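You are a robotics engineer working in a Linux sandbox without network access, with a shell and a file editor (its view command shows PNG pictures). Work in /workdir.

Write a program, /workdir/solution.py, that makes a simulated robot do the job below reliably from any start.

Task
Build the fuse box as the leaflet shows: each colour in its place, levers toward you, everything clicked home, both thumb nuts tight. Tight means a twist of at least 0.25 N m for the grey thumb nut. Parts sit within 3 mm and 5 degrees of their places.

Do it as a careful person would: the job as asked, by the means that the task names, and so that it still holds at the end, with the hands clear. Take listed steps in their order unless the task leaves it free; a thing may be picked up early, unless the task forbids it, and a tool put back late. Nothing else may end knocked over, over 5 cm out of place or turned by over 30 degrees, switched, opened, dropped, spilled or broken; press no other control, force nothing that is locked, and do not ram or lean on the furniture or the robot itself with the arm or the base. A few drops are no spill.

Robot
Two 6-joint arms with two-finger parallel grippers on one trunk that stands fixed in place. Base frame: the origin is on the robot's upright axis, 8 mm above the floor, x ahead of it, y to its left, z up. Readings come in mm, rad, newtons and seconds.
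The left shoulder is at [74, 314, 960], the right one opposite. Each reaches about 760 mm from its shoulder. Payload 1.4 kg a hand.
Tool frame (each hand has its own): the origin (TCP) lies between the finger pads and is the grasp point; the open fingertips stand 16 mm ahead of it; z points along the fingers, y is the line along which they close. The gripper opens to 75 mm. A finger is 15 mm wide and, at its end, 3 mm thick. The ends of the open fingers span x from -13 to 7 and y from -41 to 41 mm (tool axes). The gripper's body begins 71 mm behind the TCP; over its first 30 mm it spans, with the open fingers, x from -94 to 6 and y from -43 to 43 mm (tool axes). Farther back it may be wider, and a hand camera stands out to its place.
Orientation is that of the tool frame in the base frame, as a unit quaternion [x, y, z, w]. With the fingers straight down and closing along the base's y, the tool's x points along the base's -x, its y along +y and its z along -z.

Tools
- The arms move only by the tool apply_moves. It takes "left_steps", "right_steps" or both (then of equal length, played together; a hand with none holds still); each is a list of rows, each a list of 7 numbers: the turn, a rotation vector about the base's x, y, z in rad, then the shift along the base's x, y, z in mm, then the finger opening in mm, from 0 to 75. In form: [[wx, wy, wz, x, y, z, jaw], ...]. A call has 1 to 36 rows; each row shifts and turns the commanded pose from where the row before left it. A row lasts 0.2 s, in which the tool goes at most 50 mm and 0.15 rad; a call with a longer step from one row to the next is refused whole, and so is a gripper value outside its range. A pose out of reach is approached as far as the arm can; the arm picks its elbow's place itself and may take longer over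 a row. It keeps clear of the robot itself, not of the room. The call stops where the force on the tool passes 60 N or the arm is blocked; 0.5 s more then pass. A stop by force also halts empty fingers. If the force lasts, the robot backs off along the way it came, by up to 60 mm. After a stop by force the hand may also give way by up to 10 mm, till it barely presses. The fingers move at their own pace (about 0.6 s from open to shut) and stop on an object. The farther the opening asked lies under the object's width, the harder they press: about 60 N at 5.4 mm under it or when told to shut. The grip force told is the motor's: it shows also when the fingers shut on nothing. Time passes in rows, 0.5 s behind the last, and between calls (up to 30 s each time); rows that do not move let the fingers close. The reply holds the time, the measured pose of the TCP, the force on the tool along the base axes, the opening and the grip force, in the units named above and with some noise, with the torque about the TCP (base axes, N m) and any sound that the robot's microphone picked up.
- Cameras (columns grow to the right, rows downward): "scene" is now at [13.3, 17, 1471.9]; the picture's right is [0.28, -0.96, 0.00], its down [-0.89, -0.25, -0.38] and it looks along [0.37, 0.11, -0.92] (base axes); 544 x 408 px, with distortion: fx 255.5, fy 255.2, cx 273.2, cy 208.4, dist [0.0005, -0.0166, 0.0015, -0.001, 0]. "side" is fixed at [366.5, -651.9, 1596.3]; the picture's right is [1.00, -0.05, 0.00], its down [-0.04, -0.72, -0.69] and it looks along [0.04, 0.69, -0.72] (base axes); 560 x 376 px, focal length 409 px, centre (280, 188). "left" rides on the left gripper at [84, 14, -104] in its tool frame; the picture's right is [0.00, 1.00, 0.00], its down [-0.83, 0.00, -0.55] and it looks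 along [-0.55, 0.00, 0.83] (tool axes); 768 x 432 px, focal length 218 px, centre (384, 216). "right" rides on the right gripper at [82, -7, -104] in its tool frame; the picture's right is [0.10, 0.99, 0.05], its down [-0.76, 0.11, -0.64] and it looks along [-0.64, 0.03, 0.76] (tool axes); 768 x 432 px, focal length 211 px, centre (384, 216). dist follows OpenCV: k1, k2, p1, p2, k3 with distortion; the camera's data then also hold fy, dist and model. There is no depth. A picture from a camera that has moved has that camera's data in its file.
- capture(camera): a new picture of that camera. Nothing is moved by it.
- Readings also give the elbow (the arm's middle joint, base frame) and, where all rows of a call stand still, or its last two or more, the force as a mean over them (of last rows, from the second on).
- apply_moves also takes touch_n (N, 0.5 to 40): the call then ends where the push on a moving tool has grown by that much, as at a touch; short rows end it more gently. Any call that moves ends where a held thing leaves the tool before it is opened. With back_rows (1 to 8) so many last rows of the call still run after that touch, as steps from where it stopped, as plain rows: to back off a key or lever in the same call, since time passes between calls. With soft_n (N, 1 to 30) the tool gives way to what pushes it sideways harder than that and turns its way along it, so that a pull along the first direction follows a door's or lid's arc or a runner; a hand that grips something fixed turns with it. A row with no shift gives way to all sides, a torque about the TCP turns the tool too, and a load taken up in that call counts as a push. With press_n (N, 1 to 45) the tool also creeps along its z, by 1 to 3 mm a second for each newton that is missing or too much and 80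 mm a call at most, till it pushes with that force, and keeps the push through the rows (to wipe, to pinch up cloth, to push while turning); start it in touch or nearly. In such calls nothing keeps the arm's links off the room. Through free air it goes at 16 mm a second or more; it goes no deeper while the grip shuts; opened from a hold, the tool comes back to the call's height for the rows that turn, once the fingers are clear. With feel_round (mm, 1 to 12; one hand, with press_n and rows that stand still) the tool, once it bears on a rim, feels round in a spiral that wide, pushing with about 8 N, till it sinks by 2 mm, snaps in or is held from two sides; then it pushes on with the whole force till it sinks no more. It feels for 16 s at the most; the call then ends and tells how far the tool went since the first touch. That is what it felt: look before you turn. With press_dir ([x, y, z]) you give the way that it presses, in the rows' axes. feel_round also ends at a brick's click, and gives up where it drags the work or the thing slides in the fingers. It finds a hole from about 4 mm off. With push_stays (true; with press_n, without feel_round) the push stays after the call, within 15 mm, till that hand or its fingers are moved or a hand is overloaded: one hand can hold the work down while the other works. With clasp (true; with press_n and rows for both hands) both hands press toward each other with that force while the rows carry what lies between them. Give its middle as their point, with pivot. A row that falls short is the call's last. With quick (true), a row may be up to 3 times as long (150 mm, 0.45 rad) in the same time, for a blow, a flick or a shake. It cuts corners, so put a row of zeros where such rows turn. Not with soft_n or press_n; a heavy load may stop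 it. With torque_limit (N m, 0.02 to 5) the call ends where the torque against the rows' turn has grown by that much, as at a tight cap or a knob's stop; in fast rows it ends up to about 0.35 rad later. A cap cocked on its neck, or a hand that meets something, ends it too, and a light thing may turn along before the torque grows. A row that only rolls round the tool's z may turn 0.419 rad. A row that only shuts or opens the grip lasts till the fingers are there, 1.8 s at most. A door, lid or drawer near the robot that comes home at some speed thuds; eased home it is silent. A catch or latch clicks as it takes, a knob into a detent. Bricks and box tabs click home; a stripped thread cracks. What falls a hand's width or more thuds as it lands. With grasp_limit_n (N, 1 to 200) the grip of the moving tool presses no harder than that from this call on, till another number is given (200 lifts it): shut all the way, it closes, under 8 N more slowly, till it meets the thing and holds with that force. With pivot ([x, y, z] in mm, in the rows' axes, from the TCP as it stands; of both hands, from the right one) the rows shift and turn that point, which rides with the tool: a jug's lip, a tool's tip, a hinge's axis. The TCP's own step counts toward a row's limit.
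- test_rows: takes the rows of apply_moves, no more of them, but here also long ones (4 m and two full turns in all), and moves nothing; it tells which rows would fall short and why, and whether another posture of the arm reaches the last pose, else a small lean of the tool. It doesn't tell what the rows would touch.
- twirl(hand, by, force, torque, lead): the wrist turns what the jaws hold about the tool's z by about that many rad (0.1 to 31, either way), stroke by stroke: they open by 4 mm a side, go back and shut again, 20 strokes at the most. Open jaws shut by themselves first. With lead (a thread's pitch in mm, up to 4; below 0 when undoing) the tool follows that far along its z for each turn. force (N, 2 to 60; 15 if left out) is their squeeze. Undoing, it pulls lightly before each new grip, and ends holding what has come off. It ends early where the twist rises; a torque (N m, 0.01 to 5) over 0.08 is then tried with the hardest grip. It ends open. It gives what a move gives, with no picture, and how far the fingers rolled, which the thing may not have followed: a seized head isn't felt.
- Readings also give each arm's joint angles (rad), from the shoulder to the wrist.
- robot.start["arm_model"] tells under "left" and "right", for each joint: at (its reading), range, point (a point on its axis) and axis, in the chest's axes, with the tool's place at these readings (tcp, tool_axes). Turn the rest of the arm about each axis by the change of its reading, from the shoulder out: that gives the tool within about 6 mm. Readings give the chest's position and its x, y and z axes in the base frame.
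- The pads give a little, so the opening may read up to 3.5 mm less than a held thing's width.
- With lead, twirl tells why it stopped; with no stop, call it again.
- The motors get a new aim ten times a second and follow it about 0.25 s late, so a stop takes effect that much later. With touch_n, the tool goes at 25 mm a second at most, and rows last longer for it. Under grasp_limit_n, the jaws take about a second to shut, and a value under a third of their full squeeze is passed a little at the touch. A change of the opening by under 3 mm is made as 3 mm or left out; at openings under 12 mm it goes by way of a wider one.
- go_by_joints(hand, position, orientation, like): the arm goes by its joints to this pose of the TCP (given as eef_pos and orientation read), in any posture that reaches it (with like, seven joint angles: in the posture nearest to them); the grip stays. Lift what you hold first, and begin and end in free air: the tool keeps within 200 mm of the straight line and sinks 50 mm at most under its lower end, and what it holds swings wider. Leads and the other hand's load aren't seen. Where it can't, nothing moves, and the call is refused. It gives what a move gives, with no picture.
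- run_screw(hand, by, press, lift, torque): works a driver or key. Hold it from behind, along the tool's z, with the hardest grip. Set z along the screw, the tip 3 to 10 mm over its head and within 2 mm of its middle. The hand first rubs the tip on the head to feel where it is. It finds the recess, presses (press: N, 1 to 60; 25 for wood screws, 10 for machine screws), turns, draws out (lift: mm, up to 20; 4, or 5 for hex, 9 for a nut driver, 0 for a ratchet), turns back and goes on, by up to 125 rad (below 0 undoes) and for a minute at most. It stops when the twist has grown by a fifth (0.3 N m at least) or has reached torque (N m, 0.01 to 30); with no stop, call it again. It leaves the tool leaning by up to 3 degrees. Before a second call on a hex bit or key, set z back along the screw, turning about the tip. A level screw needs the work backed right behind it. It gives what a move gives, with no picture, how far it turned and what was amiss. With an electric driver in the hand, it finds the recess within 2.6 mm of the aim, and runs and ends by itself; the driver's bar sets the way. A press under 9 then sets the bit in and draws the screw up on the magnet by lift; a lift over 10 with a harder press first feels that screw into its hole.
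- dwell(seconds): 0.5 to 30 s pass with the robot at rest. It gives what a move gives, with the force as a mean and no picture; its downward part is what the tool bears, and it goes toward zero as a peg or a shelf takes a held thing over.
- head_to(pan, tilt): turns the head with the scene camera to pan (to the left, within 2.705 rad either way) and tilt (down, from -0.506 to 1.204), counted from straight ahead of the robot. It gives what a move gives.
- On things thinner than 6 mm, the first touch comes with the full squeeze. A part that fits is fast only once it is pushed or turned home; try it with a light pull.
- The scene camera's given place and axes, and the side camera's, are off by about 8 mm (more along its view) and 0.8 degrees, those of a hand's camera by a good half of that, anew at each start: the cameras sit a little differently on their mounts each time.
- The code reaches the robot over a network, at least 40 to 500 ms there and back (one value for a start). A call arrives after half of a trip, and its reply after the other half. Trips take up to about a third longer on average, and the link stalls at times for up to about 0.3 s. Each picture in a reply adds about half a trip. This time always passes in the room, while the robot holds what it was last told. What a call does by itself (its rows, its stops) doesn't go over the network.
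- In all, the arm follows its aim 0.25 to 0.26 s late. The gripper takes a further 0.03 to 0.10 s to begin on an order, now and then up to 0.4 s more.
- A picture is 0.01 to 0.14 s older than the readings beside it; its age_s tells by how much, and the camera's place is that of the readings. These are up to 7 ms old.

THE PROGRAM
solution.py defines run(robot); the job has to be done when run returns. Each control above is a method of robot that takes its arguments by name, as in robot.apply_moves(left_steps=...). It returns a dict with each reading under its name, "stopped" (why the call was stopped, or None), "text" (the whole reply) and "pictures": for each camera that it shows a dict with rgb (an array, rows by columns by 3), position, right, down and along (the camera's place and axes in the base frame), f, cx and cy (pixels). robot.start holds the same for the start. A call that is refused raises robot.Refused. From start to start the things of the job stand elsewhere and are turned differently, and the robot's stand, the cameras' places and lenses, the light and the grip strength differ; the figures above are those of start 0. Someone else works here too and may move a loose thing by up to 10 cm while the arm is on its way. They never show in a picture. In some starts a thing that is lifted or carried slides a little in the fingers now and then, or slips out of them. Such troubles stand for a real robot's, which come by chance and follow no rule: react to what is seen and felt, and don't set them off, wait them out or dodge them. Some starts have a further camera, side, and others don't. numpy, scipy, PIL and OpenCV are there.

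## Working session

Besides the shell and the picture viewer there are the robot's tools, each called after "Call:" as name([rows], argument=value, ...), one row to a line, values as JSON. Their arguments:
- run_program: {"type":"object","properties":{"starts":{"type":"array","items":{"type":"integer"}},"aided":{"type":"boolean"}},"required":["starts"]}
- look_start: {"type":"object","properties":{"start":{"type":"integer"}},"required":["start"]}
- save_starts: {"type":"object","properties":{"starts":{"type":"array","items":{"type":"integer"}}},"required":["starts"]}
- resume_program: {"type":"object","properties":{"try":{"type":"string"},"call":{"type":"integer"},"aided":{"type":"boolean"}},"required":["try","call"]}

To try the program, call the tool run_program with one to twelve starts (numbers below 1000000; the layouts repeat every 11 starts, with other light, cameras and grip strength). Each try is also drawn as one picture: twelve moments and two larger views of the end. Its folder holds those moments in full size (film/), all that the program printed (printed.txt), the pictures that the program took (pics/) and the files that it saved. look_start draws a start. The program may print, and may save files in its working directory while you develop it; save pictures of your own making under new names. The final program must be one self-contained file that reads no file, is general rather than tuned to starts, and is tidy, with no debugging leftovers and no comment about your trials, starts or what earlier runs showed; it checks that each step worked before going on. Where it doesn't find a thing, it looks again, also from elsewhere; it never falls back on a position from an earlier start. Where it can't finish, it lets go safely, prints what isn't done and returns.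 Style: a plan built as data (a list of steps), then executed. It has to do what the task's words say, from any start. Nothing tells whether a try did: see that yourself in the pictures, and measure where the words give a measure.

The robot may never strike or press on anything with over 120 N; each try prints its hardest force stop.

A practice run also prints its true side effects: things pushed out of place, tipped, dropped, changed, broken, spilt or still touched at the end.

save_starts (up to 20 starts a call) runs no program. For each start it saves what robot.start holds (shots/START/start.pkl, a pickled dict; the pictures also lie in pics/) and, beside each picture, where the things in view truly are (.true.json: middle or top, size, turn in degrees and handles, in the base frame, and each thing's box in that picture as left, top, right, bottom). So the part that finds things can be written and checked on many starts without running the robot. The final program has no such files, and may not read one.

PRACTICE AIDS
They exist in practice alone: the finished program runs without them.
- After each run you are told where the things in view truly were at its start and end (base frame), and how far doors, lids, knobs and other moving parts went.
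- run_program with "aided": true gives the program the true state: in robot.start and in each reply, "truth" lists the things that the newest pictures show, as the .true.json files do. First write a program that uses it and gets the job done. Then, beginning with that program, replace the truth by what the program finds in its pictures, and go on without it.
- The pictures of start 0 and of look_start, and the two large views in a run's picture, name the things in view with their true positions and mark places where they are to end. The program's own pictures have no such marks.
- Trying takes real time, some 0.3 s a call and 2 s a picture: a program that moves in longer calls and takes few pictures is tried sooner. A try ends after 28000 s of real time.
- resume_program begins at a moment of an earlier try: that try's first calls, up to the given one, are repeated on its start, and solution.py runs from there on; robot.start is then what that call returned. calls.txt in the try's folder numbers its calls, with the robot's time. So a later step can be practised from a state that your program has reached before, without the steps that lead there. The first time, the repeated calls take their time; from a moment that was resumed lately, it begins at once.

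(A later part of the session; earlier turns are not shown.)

```bash
cd /workdir && cat src/g_world.py src/h_plan.py
```

```text
# --------------------------------------------------------------------------------------------
# What is where: one Kalman filter over the arms' errors and the poses of all things
# --------------------------------------------------------------------------------------------

STATES = 1 + 6 * 32     # the kit's scale, then blocks of six numbers


def spread(mm, degrees, level=1.0):
    """Six standard deviations.  A small `level` is for a thing that stays flat on what bears it."""
    return np.array([mm, mm, mm * level, degrees * DEG * level, degrees * DEG * level, degrees * DEG])


class Frame:
    """An uncertain pose, kept relative to whatever carries it."""

    def __init__(self, slot, parent=None, rel=None):
        self.slot, self.parent, self.rel = slot, parent, rel

    @property
    def pose(self):
        return self.parent.pose @ self.rel if self.parent else self.rel

    def motion(self):
        """How each state moves this frame."""
        J = self.parent.motion() if self.parent else np.zeros((6, STATES))
        J[:, self.slot] += screws(self.pose)
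        return J

    def correct(self, change):
        if self.rel is not None:
            self.rel = self.rel @ twist(change[self.slot])


class Thing(Frame):
    """A frame with a shape.  `shown` edge points were looked for last, and the share `support` found."""

    def __init__(self, slot, kind, shape):
        super().__init__(slot)
        self.kind, self.shape, self.shown, self.support, self.last_place = kind, shape, 0, 0.0, None

    @property
    def centre(self):
        return apply(self.pose, self.shape.middle)

    @property
    def seen(self):
        return self.shown >= 12 and self.support >= 0.2


class Arm:
    """An arm whose joints truly stand off their readings, by an offset and by sagging."""

    def __init__(self, slot, side):
        self.slot, self.side = slot, side
        self.errors = np.r_[np.zeros(6), 0, 0.08, 0, 0.32, 0.15, 0] * DEG
        self.q = self.pose = self.screws = None

    def bends(self, q):
        return self.errors[:6] + self.errors[6:] * torques(self.side, q)

    def read(self, q):
        self.q = q
        self.pose, points, axes = linkage(self.side, q + self.bends(q))
        self.screws = np.c_[np.cross(points, axes), axes].T

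    def motion(self):
        J = np.zeros((6, STATES))
        J[:, self.slot] = np.c_[self.screws, self.screws * torques(self.side, self.q)]
        return J

    def correct(self, change):
        self.errors = self.errors + change[self.slot]
        self.read(self.q)


class Hand(Frame):
    """The true tool frame of an arm, with its camera and its fingers."""

    def __init__(self, world, side, start):
        super().__init__(world.claim(), Arm(world.claim(12), side), np.eye(4))
        self.side, self.arm, self.width = side, self.parent, None
        self.mount = inv(reading_pose(start, side)) @ View(start['pictures'][side]).told
        self.camera = Frame(world.claim(), self, self.mount)
        self.fingers = Thing(world.claim(), 'fingers', None)
        self.fingers.parent, self.fingers.rel = self, np.eye(4)
        self.gain, self.palette = np.ones(3, np.float32), np.array(list(PAINTS.values()), np.float32)
        self.read(start)
        self.looked_from, self.aim, self.jaw = self.arm.q, reading_pose(start, side), 75.0

    def read(self, reading):
        self.arm.read(joints(self.side, reading_pose(reading, self.side))[0])
        self.open_to(reading[self.side + '_gripper_width'])

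    def open_to(self, width):
        if self.width is None or abs(width - self.width) > 0.05:
            self.width = width
            self.fingers.shape, self.palm = Shape(fingers_model(width, range(3))), Shape(palm_model(width))

    def reach(self, T):
        """The joint readings that put the tool truly at these poses, and the margin of reach."""
        if T.ndim > 2:
            return joints(self.side, T, self.arm.bends(STRETCHED))
        T = T @ inv(self.rel)
        return joints(self.side, T, self.arm.bends(joints(self.side, T, self.arm.bends(self.arm.q))[0]))

    def items(self):
        return [(self.fingers.shape, self.pose), (self.palm, self.pose)]


def reading_pose(reading, side):
    return pose(Rotation.from_quat(reading[side + '_orientation']).as_matrix(), reading[side + '_eef_pos'])


class World:
    def __init__(self, start):
        self.scale, self.cov, self.claimed = 1.0, np.zeros((STATES, STATES)), 1
        self.hands = {side: Hand(self, side, start) for side in SIDES}
        self.chance = np.random.default_rng(0)
        self.table, self.trunk = Shape(table_model()), Shape(trunk_model())
        self.leaflet, self.leaflet_rel = Shape(leaflet_model(230, 'unknown')), shift(-45, 238, TABLE_Z)
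        self.things = [Thing(self.claim(), name, Shape(kind.solids))
                       for name, kind in KINDS.items() for _ in range(kind.count)]
        self.board, self.base, *self.parts = self.things

    def claim(self, count=6):
        self.claimed += count
        return slice(self.claimed - count, self.claimed)

    def doubt(self):
        """Keeps the estimates of the arms, the board and the base, but trusts them no more than at first."""
        deviations = np.zeros(STATES)
        deviations[0] = 0.03
        for hand in self.hands.values():
            deviations[hand.arm.slot] = np.array([2, 1, 1, 2.5, 2, 2.5, 0, 0.04, 0.08, 0.1, 0.3, 0]) * DEG
            deviations[hand.camera.slot] = spread(3.5, 0.5)
        deviations[self.board.slot] = spread(20, 3) * [1, 1, 0.6, 0, 0, 1]
        deviations[self.base.slot] = spread(1.5, 1, 0.05)
        self.cov = np.diag(deviations ** 2)

    def known(self):
        return [thing for thing in self.things if thing.rel is not None]

    def kit_shapes(self):
        return [self.base.shape, self.board.shape, self.table]

    def scenery(self):
        return [(self.table, self.board.pose), (self.leaflet, self.board.pose @ self.leaflet_rel)]

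    def held_by(self, hand):
        return next((part for part in self.known() if part.parent is hand), None)

    def items(self, without=()):
        """What stands and lies about, as shapes with poses."""
        resting = [thing for thing in self.known() if thing not in without and not isinstance(thing.parent, Hand)]
        return [(thing.shape, thing.pose) for thing in resting] + self.scenery()

    def moving_items(self):
        held = [part for part in self.known() if isinstance(part.parent, Hand)]
        return [(part.shape, part.pose) for part in held] + [item for hand in self.hands.values() for item in hand.items()]

    def relief(self, without=(), extra=()):
        return Relief(self.items(without) + [(self.trunk, np.eye(4)), *extra], self.board.pose @ turn('z', rotvec(self.base.rel)[2] / DEG))

    def ground(self, points):
        """The height of the board or table under points, and whether they are over the open table."""
        x, y, _ = apply(inv(self.board.pose), points).T / self.scale
        on_board = (abs(x) < BOARD_X) & (y > BOARD_Y[0]) & (y < BOARD_Y[1])
        level = self.board.pose[2, 3] + np.where(on_board, BOARD_Z * self.scale, TABLE_Z)
        return level, (x > -620) & (x < 560) & (y > -330) & (y < np.where(abs(x + 45) < 245, 255, 330))

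    def put(self, thing, T, parent, deviations, about=None):
        """Gives a thing a new pose and carrier (T None: it is lost)."""
        thing.parent, thing.rel = parent, T if T is None or parent is None else inv(parent.pose) @ T
        self.cov[thing.slot] = self.cov[:, thing.slot] = 0
        if T is not None:
            self.loosen(thing, deviations, about)

    def loosen(self, frame, deviations, about=None):
        """Allows for a motion along and about the axes of `about` (by default upright, at its centre)."""
        A = screws(inv(frame.pose) @ (shift(frame.centre) if about is None else about)) * deviations
        self.cov[frame.slot, frame.slot] += A @ A.T

    def relative_motion(self, frame, other):
        return screws(inv(frame.pose)) @ (frame.motion() - other.motion())

    def correct(self, change):
        for hand in self.hands.values():
            for frame in (hand.arm, hand, hand.camera):
                frame.correct(change)
        for thing in self.things:
            thing.correct(change)
        if change[0]:
            self.scale *= 1 + change[0]
            for thing in self.things:
                thing.shape = Shape(KINDS[thing.kind].solids, self.scale)

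    def fix_scale(self):
        self.cov -= np.outer(self.cov[0], self.cov[0]) / self.cov[0, 0]
        self.cov[0] = self.cov[:, 0] = 0

    def enter(self, hand, view):
        """Puts the hand where it took the view.  What is unexplained of its pose fades as it moves."""
        hand.arm.read(joints(hand.side, view.told @ inv(hand.mount))[0])
        for each in self.hands.values():
            keep = 0.95 * np.exp(-np.linalg.norm(each.arm.q - each.looked_from) / 0.6)
            each.rel, each.looked_from = twist(keep * gap(np.eye(4), each.rel)), each.arm.q
            self.cov[each.slot] *= keep
            self.cov[:, each.slot] *= keep
            self.loosen(each, spread(0.6, 0.2) * np.sqrt(1 - keep ** 2), each.pose @ shift(WRIST))
        view.pose = hand.camera.pose

    def assume(self, hand, thing, T):
        """Shifts the estimates so that the hand's camera has the thing about where T appears now."""
        J = self.relative_motion(thing, hand.camera)
        S = J @ self.cov @ J.T + np.diag(spread(3, 3, 5) ** 2)
        self.correct(self.cov @ J.T @ np.linalg.solve(S, gap(np.eye(4), inv(thing.pose) @ T)))

    def observe(self, hand, view):
        """Fits everything that the view shows to its edges, and corrects the estimates by that."""
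        moved, things = np.zeros(STATES), [hand.fingers] + self.known()
        others = [(hand.palm, hand.pose)] + self.scenery()
        others += [item for other in self.hands.values() if other is not hand for item in other.items()]
        for limit in (12, 10, 8, 6, 4, 3):
            view.pose, others[0] = hand.camera.pose, (hand.palm, hand.pose)
            drawing = Drawing(view, [(thing.shape, thing.pose) for thing in things] + others)
            sights = {thing: self._sight(hand, thing, drawing, i, limit) for i, thing in enumerate(things)}
            used = [thing for thing in things if thing.shown >= 12]
            while used:
                J = np.vstack([sights[thing][0] for thing in used])
                S = J @ self.cov @ J.T + np.diag(np.tile(spread(0.2, 0.15) ** 2, len(used)))
                x, information, support = adjust([[sights[t][1]] for t in used], [t.pose for t in used], -J @ moved, S)
                for thing, share in zip(used, support):
                    thing.support = share
                if all(thing.seen for thing in used) or abs(x).max() > 8:
                    break
                used = [thing for thing in used if thing.seen]
            if not used:
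                self.correct(-moved)
                break
            change = self.cov @ J.T @ np.linalg.solve(S, x + J @ moved) - moved
            self.correct(change)
            moved += change
            if abs(x.reshape(-1, 6) * [1, 1, 1, 50, 50, 50]).max() < 1.2:
                break
        if used:
            gain = J.T @ information @ np.linalg.solve(np.eye(len(S)) + S @ information, J)
            self.cov -= self.cov @ (gain + gain.T) / 2 @ self.cov
        view.pose, view.own = hand.camera.pose, self.moving_items()

    def _sight(self, hand, thing, drawing, index, limit):
        """How the states move a thing in the picture, and its edges, sought as far off as it may be."""
        J = self.relative_motion(thing, hand.camera)
        eye = apply(inv(thing.pose), drawing.view.pose[:3, 3])
        if thing is not hand.fingers:
            J[:3, 0] = eye
        variance = np.diag(J @ self.cov @ J.T)
        doubt = np.sqrt(variance[:3].max() + variance[3:].max() * min(thing.shape.radius, 150) ** 2)
        edges = Edges(drawing, index, int(np.clip(2 + 2.5 * doubt * drawing.view.f / np.linalg.norm(eye), 3, limit)))
        thing.shown, thing.support = len(edges.points), 0.0
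        return J, edges


# --------------------------------------------------------------------------------------------
# Free space, grasps and routes
# --------------------------------------------------------------------------------------------

def skin(solids, spacing):
    """Points all over the faces of some solids."""
    points = []
    for low, high, _ in solids:
        sides = [(low[i - 1], low[i], high[i], high[i - 1]) for i in range(len(low))]
        for a, b, c, d in sides + [ring[::len(ring) // 4] for ring in (low, high)]:
            u, v = (np.linspace(0, 1, int(np.linalg.norm(ends, axis=1).max() / spacing) + 2)
                    for ends in ([b - a, c - d], [d - a, c - b]))
            u, v = u[:, None, None], v[:, None]
            points.append(((a + u * (b - a)) * (1 - v) + (d + u * (c - d)) * v).reshape(-1, 3))
    return np.unique(np.vstack(points).round(1), axis=0).astype(np.float32)


@cache
def hand_points():
    """Groups of points on a shut hand: where, how they move with the opening, and which margins they want."""
    body = palm_model(0)[2:] + [block((68, 97), 24, (-122, -88), 'hand'), drum(-44, 0, 42, (-205, -130), 'hand', 8)]
    groups = [(skin(fingers_model(0, [0]), 3), 0.5, (0, 1, 2)), (skin(fingers_model(0, [1]), 5), 0.5, (0, 1, 2)),
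              (skin(fingers_model(0, [2, 3]), 10), 0.5, (2, 3, 3)), (skin(body, 16), 0, (3, 4, 4))]
    return [(points.T, np.sign(points[:, 1]) * np.float32(rate), margins) for points, rate, margins in groups]


class Relief:
    """The heights of some items over a grid of 1 mm, grown by each of several margins (aside, up)."""
    MARGINS = ((1, 0), (2, 0), (4, 0), (8, 8), (16, 16))

    def __init__(self, items, frame):
        self.into = inv(frame)
        corners = np.vstack([apply(self.into @ T, shape.corners) for shape, T in items])
        self.into = shift(*(20 - np.floor(corners.min(0)[:2])), 0) @ self.into
        heights = np.full((np.ptp(corners, axis=0)[:2] + 42).astype(int), -1e4, np.float32)
        for shape, T in items:
            corners, planes = apply(self.into @ T, shape.corners), shape.planes @ inv(self.into @ T)
            for s in range(len(shape.solids)):
                self._raise(heights, corners[slice(*shape.first_corner[s:s + 2])],
                            planes[slice(*shape.first_face[s:s + 2])])
        self.grown = [cv2.dilate(heights, np.ones((2 * aside + 1,) * 2, np.uint8)) + up for aside, up in self.MARGINS]

    @staticmethod
    def _raise(heights, corners, planes):
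        (x0, y0, _), (x1, y1, _) = corners.min(0).astype(int), corners.max(0).astype(int) + 2
        x, y = np.ogrid[x0:x1, y0:y1]
        outline = cv2.convexHull(corners[:, :2].astype(np.float32))[:, 0]
        top = np.full((x1 - x0, y1 - y0), corners[:, 2].max(), np.float32)
        for a, b, c, d in planes[planes[:, 2] > 0.2]:
            np.minimum(top, -a / c * x - (b * y + d) / c, out=top)
        for (ax, ay), (bx, by) in zip(outline, np.roll(outline, -1, 0)):
            top[(bx - ax) * (y - ay) < (by - ay) * (x - ax)] = -1e4
        np.maximum(heights[x0:x1, y0:y1], top, out=heights[x0:x1, y0:y1])

    def _over(self, points, margins):
        """For each margin, the heights over it of points given by pose, axis and point."""
        rows, columns = self.grown[0].shape
        x, y = (np.clip(points[:, k] + 0.5, 0, top - 1).astype(np.int32) for k, top in enumerate((rows, columns)))
        cell = x * columns + y
        return [points[:, 2] - self.grown[m].take(cell) for m in margins]

    def over(self, poses, points, margin):
        M = self.into @ poses
        return self._over(M[:, :3, :3] @ points.T + M[:, :3, 3:], [margin])[0]

    def cost(self, poses, openings, least=0):
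        """How tight it is for a hand at each pose: zero if it is well clear, infinite if it would touch."""
        M, openings = (self.into @ poses)[:, :3].astype(np.float32), np.broadcast_to(np.float32(openings), len(poses))
        cost = np.zeros(len(poses))
        for points, rate, margins in hand_points():
            left = np.flatnonzero(np.isfinite(cost))
            places = M[left, :, :3] @ points + M[left, :, 3:] + (M[left, :, 1] * openings[left, None])[..., None] * rate
            touch, tight, near = (h.min(1) for h in self._over(places, [max(m, least) for m in margins]))
            cost[left] += np.where(touch < 0, np.inf, 1.5 * (tight < 0) + 0.7 * (near < 0))
        return cost


TIP = 14.8
PAD = np.array([[-5.9, TIP], [5.8, TIP], [7.6, 1.8], [-17.5, 1.8]])     # its outline in the tool's x and z
PAD_MIDDLE = np.array([-1.5, 0, 8.5])


class Grasps:
    """The ways to hold a kind of part: tool poses in its frame, with widths, openings and costs."""

    def __init__(self, kind, scale):
        self.shape = Shape(kind.solids, scale)
        found = [grasp for patch in kind.patches for grasp in self._on_patch(patch, scale)]
        self.poses, self.widths, self.slants, self.costs = map(np.array, zip(*found))
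        self.openings = np.maximum(self.widths + 9, 15)
        self.points = self.poses[:, :3] @ [*PAD_MIDDLE, 1]
        self.costs += kind.heft * np.linalg.norm(self.points - self.shape.middle, axis=1)

    @staticmethod
    def _on_patch(patch, scale):
        ranges = np.array([span(patch.x), span(patch.y), span(patch.z)]) * scale
        axis = 'xyz'.index(patch.axis)
        plane, width = [(axis + 1) % 3, (axis + 2) % 3], np.ptp(ranges[axis])
        pad = np.mgrid[-17:8, -0.5:TIP:1].reshape(2, -1).T
        pad = pad[(pad[:, 0] > 0.9 * pad[:, 1] - 19.1) & (pad[:, 0] < 7.9 - 0.14 * pad[:, 1])]
        sizes = np.ptp(ranges[plane], axis=1)
        enough = min(70, 0.25 * sizes.prod(), 5 * sizes.min())
        for angle, sign in itertools.product(np.arange(24) * 15 * DEG, (-1, 1)):
            y, z = sign * np.eye(3)[axis], [np.cos(angle), np.sin(angle)] @ np.eye(3)[plane]
            R = np.c_[np.cross(y, z), y, z]
            choices = []
            for k in plane:
                size, ahead = np.ptp(ranges[k]), np.sign(z[k])
                count = 1 if size < 36 else 3 if size < 90 else 7
                spots = ranges[k].mean() + (np.arange(count) - count // 2) * (size - 16) / max(count - 1, 1)
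                choices.append(list(spots - R[k] @ PAD_MIDDLE))
                if size < 36 and abs(z[k]) > 0.2:
                    lead = (ahead * PAD @ R[k, ::2]).max()
                    depths = [size - 0.7, size - 2.5] if size < 15 else [7, 11, 15]
                    choices[-1] += [ranges[k].mean() + ahead * (depth - size / 2 - lead) for depth in depths]
            for place in itertools.product(*choices):
                on = pad @ R[plane][:, ::2].T + place
                on = on[((on > ranges[plane, 0]) & (on < ranges[plane, 1])).all(1)]
                if len(on) >= enough:
                    G = pose(R, ranges.mean(1))
                    G[plane, 3] = place
                    yield G, width, patch.slant, patch.cost + 150 / len(on)

    @cache
    def _open(self, up):
        R = pose(Rotation.align_vectors([UP], [up])[0].as_matrix())
        return np.isfinite(Relief([(self.shape, R)], np.eye(4)).cost(R @ self.poses, self.openings))

    def open_at(self, T):
        """Which grasps can be reached from above, as far as the part itself goes, when it has this pose."""
        k = np.argmax(abs(T[2, :3]))
        return self._open(tuple(np.eye(3)[k] * np.sign(T[2, k]))) & (self.poses[:, :3, 2] @ T[2, :3] < -0.2)


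@cache
def grasps_of(kind, scale):
    return Grasps(KINDS[kind], scale)


def raised(T, height):
    return shift(0, 0, height) @ T


def reach_cost(hand, poses):
    q, margin = hand.reach(poses)
    return np.where((margin > 3) & (np.sin(q[..., 4]) > 0.3), 10 / np.maximum(margin, 3), np.inf)


BALLS = np.array([[-2, 0, 5, 16], [-12, 0, -18, 26], [-25, 0, -45, 40], [-43, 0, -80, 66], [-44, 0, -160, 55],
                  [82, 0, -104, 32]], float)     # centres and radii of balls that hold a hand


def hands_gap(first, second):
    """About the least distance between two hands, for each pair of their poses."""
    a, b = ((T[:, :3, :3] @ BALLS[:, :3].T + T[:, :3, 3:]).transpose(2, 0, 1) for T in (first, second))
    return np.min([cdist(a[i], b[j]) - BALLS[i, 3] - BALLS[j, 3] for i, j in np.ndindex(len(a), len(b))], axis=0)


@dataclass
class Leg:
    """One action on a part's way: 'pick', 'lay', 'pass' or 'fit'."""
    action: str
    pose: np.ndarray = None     # of the part
    hand: Hand = None           # the hand that takes it
    grasp: int = None
    slant: float = 0.0
    cost: float = 0.0


class Route:
    """Finds the next leg for a part.  A hold is a hand and a grasp; costs are arrays over all holds."""
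    LAY, PASS = 6.0, 14.0

    def __init__(self, world, part, goals, shunned):
        self.world, self.part, self.goals, self.kind = world, part, goals, KINDS[part.kind]
        self.grasps, self.hands = grasps_of(part.kind, world.scale), list(world.hands.values())
        self.relief, self.poses = world.relief([part]), self.grasps.poses.copy()
        self.taking = self.grasps.costs + np.zeros((2, 1))
        for hand, grasp in shunned:
            self.taking[self.hands.index(hand)] += 4 * np.exp(-self.unlike(self.poses[grasp]) / 15)
        self.held = None
        if part.parent in self.hands:
            self.held = self.hands.index(part.parent), np.argmin(self.unlike(inv(part.rel)))
            self.poses[self.held[1]] = inv(part.rel)

    def unlike(self, G):
        return np.linalg.norm((self.poses - G)[:, :3] * [30, 30, 30, 1], axis=(1, 2))

    def at(self, T, relief, tools=None):
        """The cost of each hold when the part has this pose."""
        cost, some = np.full((2, len(self.poses)), np.inf), self.grasps.open_at(T)
        tools = T @ self.poses if tools is None else tools
        if self.held:
            own = tools[self.held[1]]
            some[self.held[1]] = own[2, 2] < -0.1 and abs(own[2, 1]) < 0.45
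        some = np.flatnonzero(some)
        for i, hand in enumerate(self.hands):
            cost[i, some] = np.maximum(reach_cost(hand, tools[some]), reach_cost(hand, raised(tools[some], 35)))
        if relief:
            some = np.flatnonzero(np.isfinite(cost).any(0))
            cost[:, some] += np.maximum(relief.cost(tools[some], self.grasps.openings[some]),
                                        relief.cost(tools[some], self.grasps.widths[some]))
        return cost + 1.5 * (1 + tools[:, 2, 2])

    def pick_ups(self):
        """The ways to take the part from where it lies: its pose (or a twin), a slant, and the costs."""
        ways = []
        for twin, slant in itertools.product(self.kind.twins, (0, -10, 10, -20, 20)):
            if abs(slant) <= self.grasps.slants.max():
                T = self.part.pose @ twin
                tools = off_ground(self.world, slanted(T, self.poses, slant), self.grasps.openings)
                cost = self.at(T, self.relief, tools) + np.where(abs(slant) <= self.grasps.slants, slant ** 2 / 40, np.inf)
                ways.append((T, slant, cost))
        return ways

    def lay_bys(self):
        """Poses on free level ground where the part could be laid to be taken anew, with rough costs."""
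        shape, board = self.part.shape, self.world.board.pose
        spots = np.mgrid[250:520:20, -460:461:20, 0:1].reshape(3, -1).T.astype(float)
        spots[:, 2] = self.world.ground(spots)[0]
        ring = skin([drum(0, 0, min(shape.radius, 60) + 45, (22, 23), 'hand', 8)], 25)
        poses = np.tile(np.eye(4), (len(spots), 1, 1))
        poses[:, :3, 3] = spots
        crowded, found = 90 * (self.relief.over(poses, ring + 8 * UP, 4).min(1) < 0), []
        for rest in self.kind.lays or self.kind.rests:
            rest = rest @ shift(-shape.middle)
            x, y, z = apply(rest, shape.corners).max(0)
            foot, rest = skin([block(x, y, (0, 0), 'hand')], 12), raised(rest, z)
            floor = Relief([(Shape([block(30, 30, (-1, 0), 'wood')], 9), np.eye(4))], np.eye(4))
            low = floor.cost(rest @ self.poses, self.grasps.openings)
            for heading in range(0, 360, 30):
                poses[:, :3, :3] = (board @ turn('z', heading))[:3, :3]
                level = self.relief.over(poses, foot, 3).min(1) > -9
                borne = self.relief.over(poses, foot * 0.9, 0).max(1) < 1
                for anchor in ([350, 0], [360, 220], [360, -220]):
                    cost = np.where(level & borne, np.linalg.norm(spots[:, :2] - anchor, axis=1) + crowded, np.inf)
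                    if np.isfinite(cost.min()):
                        T = poses[np.argmin(cost)] @ rest
                        found.append((T, self.at(T, None) + low))
        return found

    def passes(self, givers, value):
        """For the holds in `givers`: the cost onward if the other hand takes the part in the air, and how."""
        air = np.tile(shift(400, 0, self.world.board.pose[2, 3] + 190), (500, 1, 1))
        air[:, :3, :3] = Rotation.random(len(air), random_state=0).as_matrix()
        air = air @ shift(-self.part.shape.middle)
        cost, legs = np.full(value.shape, np.inf), {}
        for i, j in ((0, 1), (1, 0)):
            onward = value[j] + self.taking[j]
            gives, takes = np.flatnonzero(givers[i]), np.argsort(onward)[:min(300, np.isfinite(onward).sum())]
            if not len(gives) or not len(takes):
                continue
            ease = []
            for hand, some in ((self.hands[i], gives), (self.hands[j], takes)):
                tools = air[:, None] @ self.poses[some]
                inward = -np.sign(ROOT[hand.side][1]) * tools[..., 1, 2]
                ease.append((reach_cost(hand, tools) < 0.4) & (tools[..., 2, 2] < -0.15) & (inward > 0.1))
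            common, room = ease[0].T.astype(np.float32) @ ease[1], hands_gap(self.poses[gives], self.poses[takes])
            total = np.where((common > 0) & (room > 3), onward[takes] + 15 / np.maximum(room, 3) + 2 / (common + 1), np.inf)
            for a, b in enumerate(total.argmin(1)):
                cost[i, gives[a]] = total[a, b] + self.PASS
                legs[i, gives[a]] = Leg('pass', air[np.argmax(ease[0][:, a] & ease[1][:, b])], self.hands[j], takes[b])
        return cost, legs

    def next_leg(self):
        pick_ups = [] if self.held else self.pick_ups()
        start = np.min([cost + self.taking for *_, cost in pick_ups] + [self.taking + np.inf], axis=0)
        if self.held:
            start[self.held] = 0
        off_middle = np.linalg.norm((self.grasps.points - self.part.shape.middle)[:, :2], axis=1)
        ends = np.array([self.at(T, self.relief) for T in self.goals])
        ends += 0.03 * (off_middle - off_middle.min()) + 2 * (1 + self.poses[:, 2, 2])
        value = ends.min(0)
        stages = [(value, lambda hold: Leg('fit', self.goals[ends[:, hold[0], hold[1]].argmin()]))]
        if (start + value).min() > start.min() + value.min() + self.LAY or not np.isfinite((start + value).min()):
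            stages += self.detours(start, value)
        value, leg_for = min(stages, key=lambda stage: (start + stage[0]).min())
        hold = np.unravel_index(np.argmin(start + value), value.shape)
        if not np.isfinite(start[hold] + value[hold]):
            return None
        if self.held:
            leg = leg_for(hold)
        else:
            T, slant, _ = min(pick_ups, key=lambda way: way[2][hold])
            leg = Leg('pick', T, self.hands[hold[0]], hold[1], slant)
        leg.cost = start[hold] + value[hold]
        return leg

    def detours(self, start, direct):
        """The costs onward with ever more changes of hold, each with a function that tells the first of them."""
        poses, costs = map(np.array, zip(*self.lay_bys()))
        checked, stages = set(), []

        def lay(value):
            while True:
                onward = (costs + value + self.taking).min((1, 2)) + self.LAY
                total = costs + onward[:, None, None]
                best = np.argmin((total + start).min((1, 2)))
                if best in checked:
                    stages.append((total.min(0), lambda hold: Leg('lay', poses[total[:, hold[0], hold[1]].argmin()])))
                    return np.minimum(value, total.min(0))
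                checked.add(best)
                costs[best] = self.at(poses[best], self.relief)

        once = lay(direct)
        value = lay(once)
        if (start + value).min() > start.min() + direct.min() + self.PASS + self.LAY:
            givers = np.isfinite(start) | np.isfinite(costs).any(0) & (self.taking < self.taking.min() + 5)
            cost, legs = self.passes(givers & (once > direct.min() + self.PASS), once)
            stages.append((cost, lambda hold: legs[hold]))
            lay(lay(np.minimum(value, cost)))
        return stages


def slanted(T, grasps, slant):
    """Tool poses for grasps on a part at T, swung about a line through the pads along the part's length."""
    tools, R = T @ grasps, spin(T[:3, 0] * slant * DEG)
    pads = tools[..., :3, :] @ [*PAD_MIDDLE, 1]
    tools[..., :3, :3] = R @ tools[..., :3, :3]
    tools[..., :3, 3] = pads - tools[..., :3, :3] @ PAD_MIDDLE
    return tools


def off_ground(world, tools, openings):
    """The tool poses, raised a little where the fingertips would scrape."""
    tools, cant = tools.copy(), abs(tools[:, 2, 1])
    tips = tools[:, 2, 3] + (tools[:, 2, :3:2] @ PAD.T).min(1) - cant * (openings / 2 + 3.4)
    tools[:, 2, 3] += np.clip(world.ground(tools[:, :3] @ [0, 0, TIP, 1])[0] + 0.2 - tips, 0, 1.5 + 12 * cant)
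    return tools
```

```bash
cd /workdir && cat src/i_move.py src/j_work.py src/k_job.py
```

```text
# --------------------------------------------------------------------------------------------
# Moving and looking
# --------------------------------------------------------------------------------------------

class Setback(Exception):
    """An action did not work out; the step looks again and tries anew."""


def facing(side, point):
    """The tool at a point, fingers down, camera toward the arm's root."""
    x, y, _ = np.asarray(point) - ROOT[side]
    return shift(point) @ turn('z', np.arctan2(y, x) / DEG) @ turn('y', 180)


def between(A, B, mm, degrees=6.0):
    """Poses on the straight way from A to B, at most so far apart."""
    distance, angle = apart(A, B)
    count = int(max(distance / mm, angle / degrees)) + 1
    return [nudge(A, gap(A, B) * (k + 1) / count) for k in range(count)]


def swing(side, a, b, mm=42.0, degrees=7.8):
    """Poses on the way from one set of joint angles to another, at most so far apart."""
    poses = linkage(side, np.linspace(a, b, 21))[0]
    distance, angle = np.max([apart(A, B) for A, B in zip(poses, poses[1:])], axis=0) * 20
    return list(linkage(side, np.linspace(a, b, int(max(distance / mm, angle / degrees)) + 2)[1:])[0])


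class Crew:
    """The robot's two hands at work in the world."""

    def __init__(self, robot):
        self.robot, self.world = robot, World(robot.start)
        self.hands = list(self.world.hands.values())
        self.clicks = 0

    def other(self, hand):
        return self.hands[hand is self.hands[0]]

    def play(self, hand, aims, rest=1, **options):
        """Leads the hand through these aims, which are poses as the arm reads them.  Returns the last reply."""
        aims = [hand.aim, *aims]
        aims += aims[-1:] * rest
        rows = [[*np.roll(gap(A, B), 3).tolist(), float(hand.jaw)] for A, B in zip(aims, aims[1:])]
        for first in range(0, len(rows), 36):
            reply = self.robot.apply_moves(**{hand.side + '_steps': rows[first:first + 36]}, **options)
            hand.aim = aims[min(first + 36, len(rows))]
            self.clicks += 'click' in reply['text']
            for each in self.hands:
                each.read(reply)
            if reply['stopped'] or 'out of reach' in reply['text'] or 'press_n' in options:
                hand.aim = reading_pose(reply, hand.side)
                if not options:
                    raise Setback(f"the {hand.side} arm stopped: {reply['stopped'] or 'out of reach'}")
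                break
        return reply

    def open(self, hand, width):
        hand.jaw = min(width, 75.0)
        self.play(hand, [], rest=2)

    def aim_for(self, hand, T):
        """The aim that brings the tool truly to a pose, or as near to it as the arm reaches."""
        for _ in range(40):
            q, margin = hand.reach(T)
            if margin > 1:
                return linkage(hand.side, q)[0]
            if (q > LOWEST + 0.01).all() and (q < HIGHEST - 0.01).all():
                T = shift(-3 * unit((apply(T, WRIST) - ROOT[hand.side]) * [1, 1, 0])) @ T
            else:
                q = np.clip(q, LOWEST + 0.02, HIGHEST - 0.02)
                T = linkage(hand.side, q + hand.arm.bends(q))[0] @ hand.rel
        raise Setback('a pose is out of reach')

    def aimed_pose(self, hand):
        """Where the tool would truly be if it were at its aim."""
        q = joints(hand.side, hand.aim)[0]
        return linkage(hand.side, q + hand.arm.bends(q))[0] @ hand.rel

    def straight(self, hand, A, B, pace):
        aims = [self.aim_for(hand, T) for T in [A] + between(A, B, pace)]
        return [T for a, b in zip(aims, aims[1:]) for T in between(a, b, 40)]

    def line(self, hand, T, pace=20.0, **options):
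        return self.play(hand, self.straight(hand, self.aimed_pose(hand), T, pace), **options)

    def step(self, hand, vector, pace=20.0, **options):
        return self.line(hand, shift(vector) @ self.aimed_pose(hand), pace, **options)

    def settle(self, hand, T, tolerance, points=None, tries=8):
        """Corrects the aim till the points (tool frame) are where this pose has them.  Returns their miss."""
        points = np.array([[0, -15, TIP], [0, 15, TIP]]) if points is None else points
        for attempt in range(tries + 1):
            miss = np.linalg.norm((apply(T, points) - apply(hand.pose, points)) * [1, 1, 0.5], axis=1).max()
            if miss < tolerance * (1 + 0.05 * attempt) or attempt == tries:
                return miss
            self.line(hand, nudge(self.aimed_pose(hand), gap(hand.pose, T) * (0.9 if miss > 2 else 0.65)))

    def room_between(self, hand, poses):
        """About the least distance from the other arm, for each of these poses of a hand."""
        other = self.other(hand)
        shares = np.linspace(0, 1, 5)[:, None]

        def forearm(each, tools):
            points = linkage(each.side, joints(each.side, tools)[0])[1]
            return np.concatenate([points[:, 2:3] * shares + points[:, 3:4] * (1 - shares),
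                                   (tools[:, :3] @ [-30, 0, -70, 1])[:, None]], 1)

        arms = np.linalg.norm(forearm(hand, poses)[:, :, None] - forearm(other, other.pose[None])[0], axis=-1)
        return np.minimum(hands_gap(poses, other.pose[None])[:, 0], arms.reshape(len(poses), -1)[:, :-1].min(1) - 110)

    def free(self, hand, poses, relief):
        """Whether the hand, with what it holds, is well clear of everything at each pose."""
        poses, part = np.array(poses), self.world.held_by(hand)
        clear = np.isfinite(relief.cost(poses, hand.width, 3) + relief.cost(poses, max(hand.jaw, hand.width), 3))
        if part:
            clear &= relief.over(poses @ part.rel, skin(part.shape.solids, 12), 3).min(1) > 0
        return clear

    def clear_above(self, hand, T, relief):
        """The lowest pose over T at which the hand is well clear."""
        poses = [raised(T, height) for height in range(0, 200, 4)]
        return poses[np.argmax(np.r_[self.free(hand, poses, relief)[:-1], True])]

    def travel(self, hand, T, relief):
        """Takes the hand to a pose that is well clear, over whatever is in the way."""
        start = self.aimed_pose(hand)
        lifted = self.clear_above(hand, start, relief)
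        for extra in (None, 0, 25, 50, 80, 120, 170):
            level = -np.inf if extra is None else max(lifted[2, 3], T[2, 3]) + extra
            A, B = (raised(end, max(level - end[2, 3], 0)) for end in (lifted, T))
            up, down = self.straight(hand, start, A, 25), self.straight(hand, B, T, 25)
            a, b = (joints(hand.side, aim)[0] for aim in (up[-1], self.aim_for(hand, B)))
            way = np.array(swing(hand.side, a + hand.arm.bends(a), b + hand.arm.bends(b), 10, 4))
            if self.free(hand, raised(way, 2), relief).all():
                if self.room_between(hand, way).min() < 12:
                    break
                return self.play(hand, up + swing(hand.side, a, b) + down)
        raise Setback(f'there is no free way for the {hand.side} hand')

    def park(self, hand):
        T = facing(hand.side, [240, 520 * np.sign(ROOT[hand.side][1]), 970])
        if apart(hand.aim, T)[0] > 60:
            self.travel(hand, T, self.world.relief())

    def snap(self, hand):
        view = View(self.robot.capture(camera=hand.side)['pictures'][hand.side])
        view.develop(hand.gain, hand.palette)
        return view

    def look(self, hand):
        view = self.snap(hand)
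        self.world.enter(hand, view)
        self.world.observe(hand, view)
        return view

    def vantage(self, hand, target, distance, relief, toward=UP, unlike=()):
        """A tool pose whose camera sees the target from about this distance and direction, and its cost."""
        turns = np.array([turn('x', side) @ turn('y', -pitch) @ turn('z', roll) for side in (-50, -25, 0, 25, 50)
                          for pitch in range(-15, 61, 15) for roll in range(-105, 106, 30)])
        rays = unit(np.array([[0, -0.3, 1], [-0.5, -0.25, 1], [0.5, -0.25, 1]]))
        factors = np.repeat([1, 1.25, 1.55, 1.9], len(rays))
        aims = apply(hand.camera.rel, np.tile(rays, (4, 1)) * distance * factors[:, None])
        poses = (facing(hand.side, target) @ turns[:, None] @ np.array([shift(-aim) for aim in aims])).reshape(-1, 4, 4)
        sight = (poses @ hand.camera.rel)[:, :3, 3] - target
        cost = 3 * np.tile(factors, len(turns)) - 4 * unit(sight) @ unit(toward) + reach_cost(hand, poses) * 2
        cost += 0.15 * abs(hand.reach(poses)[0] - hand.arm.q).max(1)
        for view in unlike:
            cost += 2.5 * np.exp(-(np.linalg.norm(unit(sight) - unit(view.pose[:3, 3] - target), axis=1) / 0.5) ** 2)
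        some = np.argsort(cost)[:min(600, np.isfinite(cost).sum())]
        line = target + unit(sight[some])[:, None] * np.arange(25, 150, 8)[:, None]
        cost[some] += 4 * (relief.over(np.eye(4)[None], line.reshape(-1, 3), 0).reshape(len(some), -1).min(1) < 0)
        return poses[some], cost[some]

    def look_at(self, hand, target, distance, blind=False, **wishes):
        """Brings the camera before a target.  `blind`: keeps over the height that any part may have."""
        self.go_before(hand, target, distance, blind, **wishes)
        return self.look(hand)

    def go_before(self, hand, target, distance, blind=False, **wishes):
        world = self.world
        poses, cost = self.vantage(hand, target, distance, world.relief(), **wishes)
        extra = [(Shape([block(600, 330, (0, blind), 'unknown')]), world.board.pose)] if blind else []
        extra += [(part.shape, part.pose) for part in [world.held_by(self.other(hand))] if part]
        relief = world.relief(extra=extra)
        if not world.held_by(hand):
            hand.jaw = 15.0
        cost += relief.cost(poses, 15, 4) + np.where(self.room_between(hand, poses) > 35, 0, np.inf)
        if not np.isfinite(cost.min()):
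            raise Setback('there is no place to look from')
        self.travel(hand, poses[np.argmin(cost)], relief)

    def find_kit(self):
        """Finds the box roughly with the head's camera."""
        world = self.world
        for pan in (None, 0, -0.4, 0.4):
            if pan is not None:
                self.robot.head_to(pan=pan, tilt=1.1)
            view = View(self.robot.capture(camera='scene')['pictures']['scene'])
            likeness, T = find_base(view, world.kit_shapes(), shift(480, 0, 748) @ turn('z', -90), 360, range(-40, 41, 4))
            if likeness > 0.45:
                world.put(world.board, T, None, spread(0, 0))
                world.put(world.base, T, world.board, spread(0, 0))
                return world.doubt()
        raise Setback('the box is not in sight')

    def tour(self, hand):
        """The spots that a hand looks at in a survey, with distances and directions."""
        k = -np.sign(ROOT[hand.side][1])
        spots = [(0, 0, 330, 0.3, -0.6), (0, 0, 280, 0.9, 0), (0, 0, 280, -0.3, -0.6), (70, 190, 250, 0, 0),
                 (230, 130, 260, -0.3, -0.1), (380, 130, 260, 0.5, -0.2), (400, -30, 260, 0.4, -0.2),
                 (300, -40, 250, 0, -0.7), (200, -70, 250, -0.2, 0)]
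        board = self.world.board.pose
        return [(apply(board, [k * x, y, 10]), distance, board[:3, :3] @ [k * a, b, 1]) for x, y, distance, a, b in spots]

    def survey(self):
        """Learns the arms' errors, the kit's size and colours, and where the parts lie."""
        world, taken = self.world, []
        for hand in self.hands:
            home = facing(hand.side, [240, 520 * np.sign(ROOT[hand.side][1]), 970])
            self.play(hand, swing(hand.side, joints(hand.side, hand.aim)[0], joints(hand.side, home)[0]))
        self.find_kit()
        for hand in self.hands:
            for number, (target, distance, toward) in enumerate(self.tour(hand)):
                self.go_before(hand, target, distance, 95 if number else 130, toward=toward)
                view = self.snap(hand)
                world.enter(hand, view)
                if number == 0 or number < 3 and not world.base.seen:
                    world.assume(hand, world.base, find_base(view, world.kit_shapes(), world.base.pose, 90, range(-9, 10, 3))[1])
                world.observe(hand, view)
                taken.append((hand, hand.width, view))
            self.park(hand)
            hand.gain, hand.palette = learn_colours([view for each, _, view in taken if each is hand], world.items())
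        world.doubt()
        for hand, width, view in taken:
            parked = hand.arm.q
            view.develop(hand.gain, hand.palette)
            hand.open_to(width)
            world.enter(hand, view)
            world.observe(hand, view)
            hand.arm.read(parked)
        world.fix_scale()
        search = Search([view for *_, view in taken], world)
        search.explain(world.items()[:-1])
        T, support = search.settle(Shape(leaflet_model(208, 'white')), world.scenery()[-1][1], (12, 12, 8, 5, 3))
        if support > 0.15:
            world.leaflet_rel = inv(world.board.pose) @ T
        self.spot(search, world.parts)

    def spot(self, search, parts):
        """Finds these parts in the search's views.  Devices that lie on their side are told apart last."""
        world = self.world
        for lying in (False, True):
            for part in parts:
                kind = KINDS[part.kind]
                if part.rel is not None or lying and part.kind not in ROW:
                    continue
                search.explain(world.items())
                rests = kind.rests[:1] if part.kind in ROW and not lying else kind.rests
                merit, T = search.best(part.shape, rests, kind.paints + ('white',) * lying)
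                if merit > 0.45:
                    world.put(part, T, world.board, spread(1.0, 40 / part.shape.radius))


# --------------------------------------------------------------------------------------------
# Handling parts
# --------------------------------------------------------------------------------------------

class Fitter(Crew):
    def __init__(self, robot):
        super().__init__(robot)
        self.fitted = {}

    def seat(self, step):
        return self.world.base.pose @ shift(np.array(step.place) * self.world.scale)

    def nearest_hand(self, point):
        free = [hand for hand in self.hands if not self.world.held_by(hand)]
        return min(free, key=lambda hand: np.linalg.norm(point - ROOT[hand.side]))

    def lose(self, part):
        part.last_place = part.centre
        self.world.put(part, None, None, None)

    def seek(self, parts):
        """Looks for lost parts: where they were last, then all over the table."""
        world, views = self.world, []
        rounds = [[(self.nearest_hand(p), np.r_[p[:2], world.ground(p)[0]], distance, UP) for distance in (240, 280, 280, 320)]
                  for p in (part.last_place for part in parts) if p is not None]
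        rounds += [[(hand, *spot) for spot in self.tour(hand)] for hand in self.hands]
        for spots in rounds:
            for hand, target, distance, toward in spots:
                self.park(self.other(hand))
                views.append(self.look_at(hand, target, distance, 95, toward=toward, unlike=views))
            self.spot(Search(views, world), parts)
            if all(part.rel is not None for part in parts):
                return

    def take(self, hand, part, G, width):
        """Shuts the fingers on a part and makes it the hand's.  The pads centre it and square it up."""
        world = self.world
        self.open(hand, 0)
        if not width - 4.5 < hand.width < width + 5 or hand.width < 0.8:
            missed = f'the fingers shut to {hand.width:.1f} mm, not {width:.1f} mm'
            self.open(hand, width + 9)
            raise Setback(missed)
        off = gap(shift(PAD_MIDDLE), inv(hand.pose) @ part.pose @ G @ shift(PAD_MIDDLE)) * [1, 0, 1, 0, 1, 0]
        pads = hand.pose @ shift(PAD_MIDDLE)
        world.put(part, pads @ twist(off) @ shift(-PAD_MIDDLE) @ inv(G), hand, IN_HAND, pads)

    def pick(self, part, leg):
        world, hand, grasps = self.world, leg.hand, grasps_of(part.kind, self.world.scale)
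        G, width = grasps.poses[leg.grasp], grasps.widths[leg.grasp]
        self.park(self.other(hand))
        world.put(part, leg.pose, part.parent, spread(1.5, 60 / part.shape.radius, 0.4))
        relief, hand.jaw = world.relief(), grasps.openings[leg.grasp]

        def tool():
            return off_ground(world, slanted(part.pose, G[None], leg.slant), hand.jaw)[0]

        hand.open_to(hand.jaw)
        height = self.clear_above(hand, raised(tool(), 16), relief)[2, 3] - tool()[2, 3]
        self.travel(hand, raised(tool(), height), relief)
        self.look(hand)
        if not part.seen:
            self.lose(part)
            raise Setback(f'the {part.kind} is not where it was')
        self.settle(hand, raised(tool(), height - 6), 1.0)
        self.look(hand)
        self.settle(hand, raised(tool(), height - 6), 1.0)
        self.step(hand, (6 - height) * UP, 8)
        self.look(hand)
        if self.settle(hand, tool(), 0.8, tries=3) > 2.5:
            raise Setback(f'the fingers do not get round the {part.kind}')
        self.take(hand, part, G, width)
        self.step(hand, 3 * UP, 3)
        self.line(hand, self.clear_above(hand, self.aimed_pose(hand), world.relief()), 12)
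        self.check_hold(hand, part)

    def check_hold(self, hand, part):
        """Sees how the part sits in the fingers."""
        world = self.world
        if hand.width < 0.8:
            self.lose(part)
            raise Setback(f'the {part.kind} has slipped out')
        world.loosen(part, IN_HAND * 0.5, hand.pose @ shift(PAD_MIDDLE))
        self.look(hand)

    def let_go(self, hand, part, parent):
        self.open(hand, max(hand.width + 9, 15))
        self.world.put(part, part.pose, parent, spread(1.0, 50 / part.shape.radius))
        self.line(hand, self.clear_above(hand, raised(self.aimed_pose(hand), 15), self.world.relief()), 10)
        self.look(hand)

    def lay(self, part, leg):
        world, hand, relief = self.world, part.parent, self.world.relief()
        self.park(self.other(hand))
        self.travel(hand, self.clear_above(hand, leg.pose @ inv(part.rel), relief), relief)
        self.check_hold(hand, part)
        self.settle(hand, raised(leg.pose @ inv(part.rel), 4), 1.5, apply(part.rel, part.shape.corners))
        self.step(hand, (leg.pose[2, 3] - part.pose[2, 3] - 0.5) * UP, 2)
        self.let_go(hand, part, world.board)

    def hand_over(self, part, leg):
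        world, giver, taker, grasps = self.world, part.parent, leg.hand, grasps_of(part.kind, self.world.scale)
        G, relief = grasps.poses[leg.grasp], world.relief()
        self.travel(giver, leg.pose @ inv(part.rel), relief)
        self.check_hold(giver, part)
        taker.jaw = grasps.openings[leg.grasp] + 4
        self.travel(taker, part.pose @ G @ shift(0, 0, -60), relief)
        for back, tolerance in ((35, 3), (18, 1.2), (0, 0.8)):
            self.look(taker)
            self.settle(taker, part.pose @ G @ shift(0, 0, -back), tolerance)
        self.look(giver)
        self.look(taker)
        self.settle(taker, part.pose @ G, 0.8)
        self.take(taker, part, G, grasps.widths[leg.grasp])
        self.open(giver, giver.width + 12)
        self.line(giver, self.aimed_pose(giver) @ shift(0, 0, -50), 12)
        self.look(giver)
        self.park(giver)

    def fit(self, part, leg, step):
        world, hand, relief = self.world, part.parent, self.world.relief()
        twin = inv(self.seat(step)) @ leg.pose

        def tool(height, aside=0.0):
            return self.seat(step) @ shift(aside, 0, height) @ twin @ inv(part.rel)

        def align(height, aside, tolerance):
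            return self.settle(hand, tool(height, aside), tolerance, apply(part.rel, part.shape.corners))

        self.park(self.other(hand))
        high = self.clear_above(hand, tool(step.entry, step.aside), relief)
        self.travel(hand, high, relief)
        world.loosen(world.base, spread(0.5, 0.2, 0.1))
        self.check_hold(hand, part)
        align(high[2, 3] - tool(0)[2, 3], step.aside, 1.5)
        self.step(hand, (tool(step.entry)[2, 3] - hand.pose[2, 3]) * UP, 10)
        for tolerance in (1.0, 0.5):
            self.look(hand)
            align(step.entry, 0, tolerance)
        self.look(hand)
        self.step(hand, (tool(0)[2, 3] - hand.pose[2, 3]) * UP, 3)
        self.look(hand)
        self.press(hand, step)
        self.let_go(hand, part, world.base)

    def press(self, hand, step):
        for force in (5, 15, 30, 45):
            clicks = self.clicks
            self.play(hand, [], rest=8, press_n=force, press_dir=[0, 0, -1])
            self.look(hand)
            if self.clicks > clicks:
                break

    def bring(self, step):
        """Takes a part of the step's kind from where it lies to its place."""
        world, shunned = self.world, []
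        for _ in range(8):
            loose = [part for part in world.parts if part.kind == step.kind and part not in self.fitted]
            try:
                if all(part.rel is None for part in loose):
                    self.seek(loose)
                held = [part for part in loose if isinstance(part.parent, Hand)]
                goals = [self.seat(step) @ twin for twin in KINDS[step.kind].twins]
                legs = {part: Route(world, part, goals, shunned).next_leg() for part in held or loose if part.rel is not None}
                part = min((part for part in legs if legs[part]), key=lambda part: legs[part].cost, default=None)
                if part is None:
                    return False
                leg = legs[part]
                if leg.action == 'pick':
                    shunned.append((leg.hand, leg.grasp))
                    self.pick(part, leg)
                    shunned.pop()
                elif leg.action == 'lay':
                    self.lay(part, leg)
                elif leg.action == 'pass':
                    self.hand_over(part, leg)
                else:
                    self.fit(part, leg, step)
                    self.fitted[part] = step
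                    return True
            except Setback as trouble:
                print(f'{step.kind}: {trouble}')
        return False


IN_HAND = np.array([0.8, 0.15, 0.8, 0.7 * DEG, 1.5 * DEG, 0.7 * DEG])


# --------------------------------------------------------------------------------------------
# The job
# --------------------------------------------------------------------------------------------

@dataclass(frozen=True)
class Step:
    kind: str
    place: tuple            # in the box
    entry: float            # the height over its place at which the part is lined up
    aside: float = 0.0      # how far to the right it stays until then, to pass its neighbour


PLAN = [
    Step('grommet', (-43.5, 80, 6.1), 18),
    Step('grommet', (43.5, 80, 6.1), 18),
    Step('earth bar', (0, EARTH_Y, 17), 11),
    Step('switch', (-4.5 * PITCH, 0, 6.2), 8, 4),
    *[Step(colour, ((slot - 3) * PITCH, 0, 6.2), 22 if colour == 'orange' else 8, 4) for slot, colour in enumerate(ROW)],
    Step('blue busbar', (0, 39.1, 48.8), 10),
    Step('brown busbar', (0, -39.1, 48.8), 10),
    Step('cover', (0, 0, 22.3), 19),
    Step('strip', (0, -46.6, 65.2), 5),
    Step('nut', (-STUD_X, STUD_Y, 65.2), 15),
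    Step('nut', (STUD_X, STUD_Y, 65.2), 15),
]


def run(robot):
    fitter = Fitter(robot)
    fitter.survey()
    for step in PLAN:
        fitter.bring(step)
```

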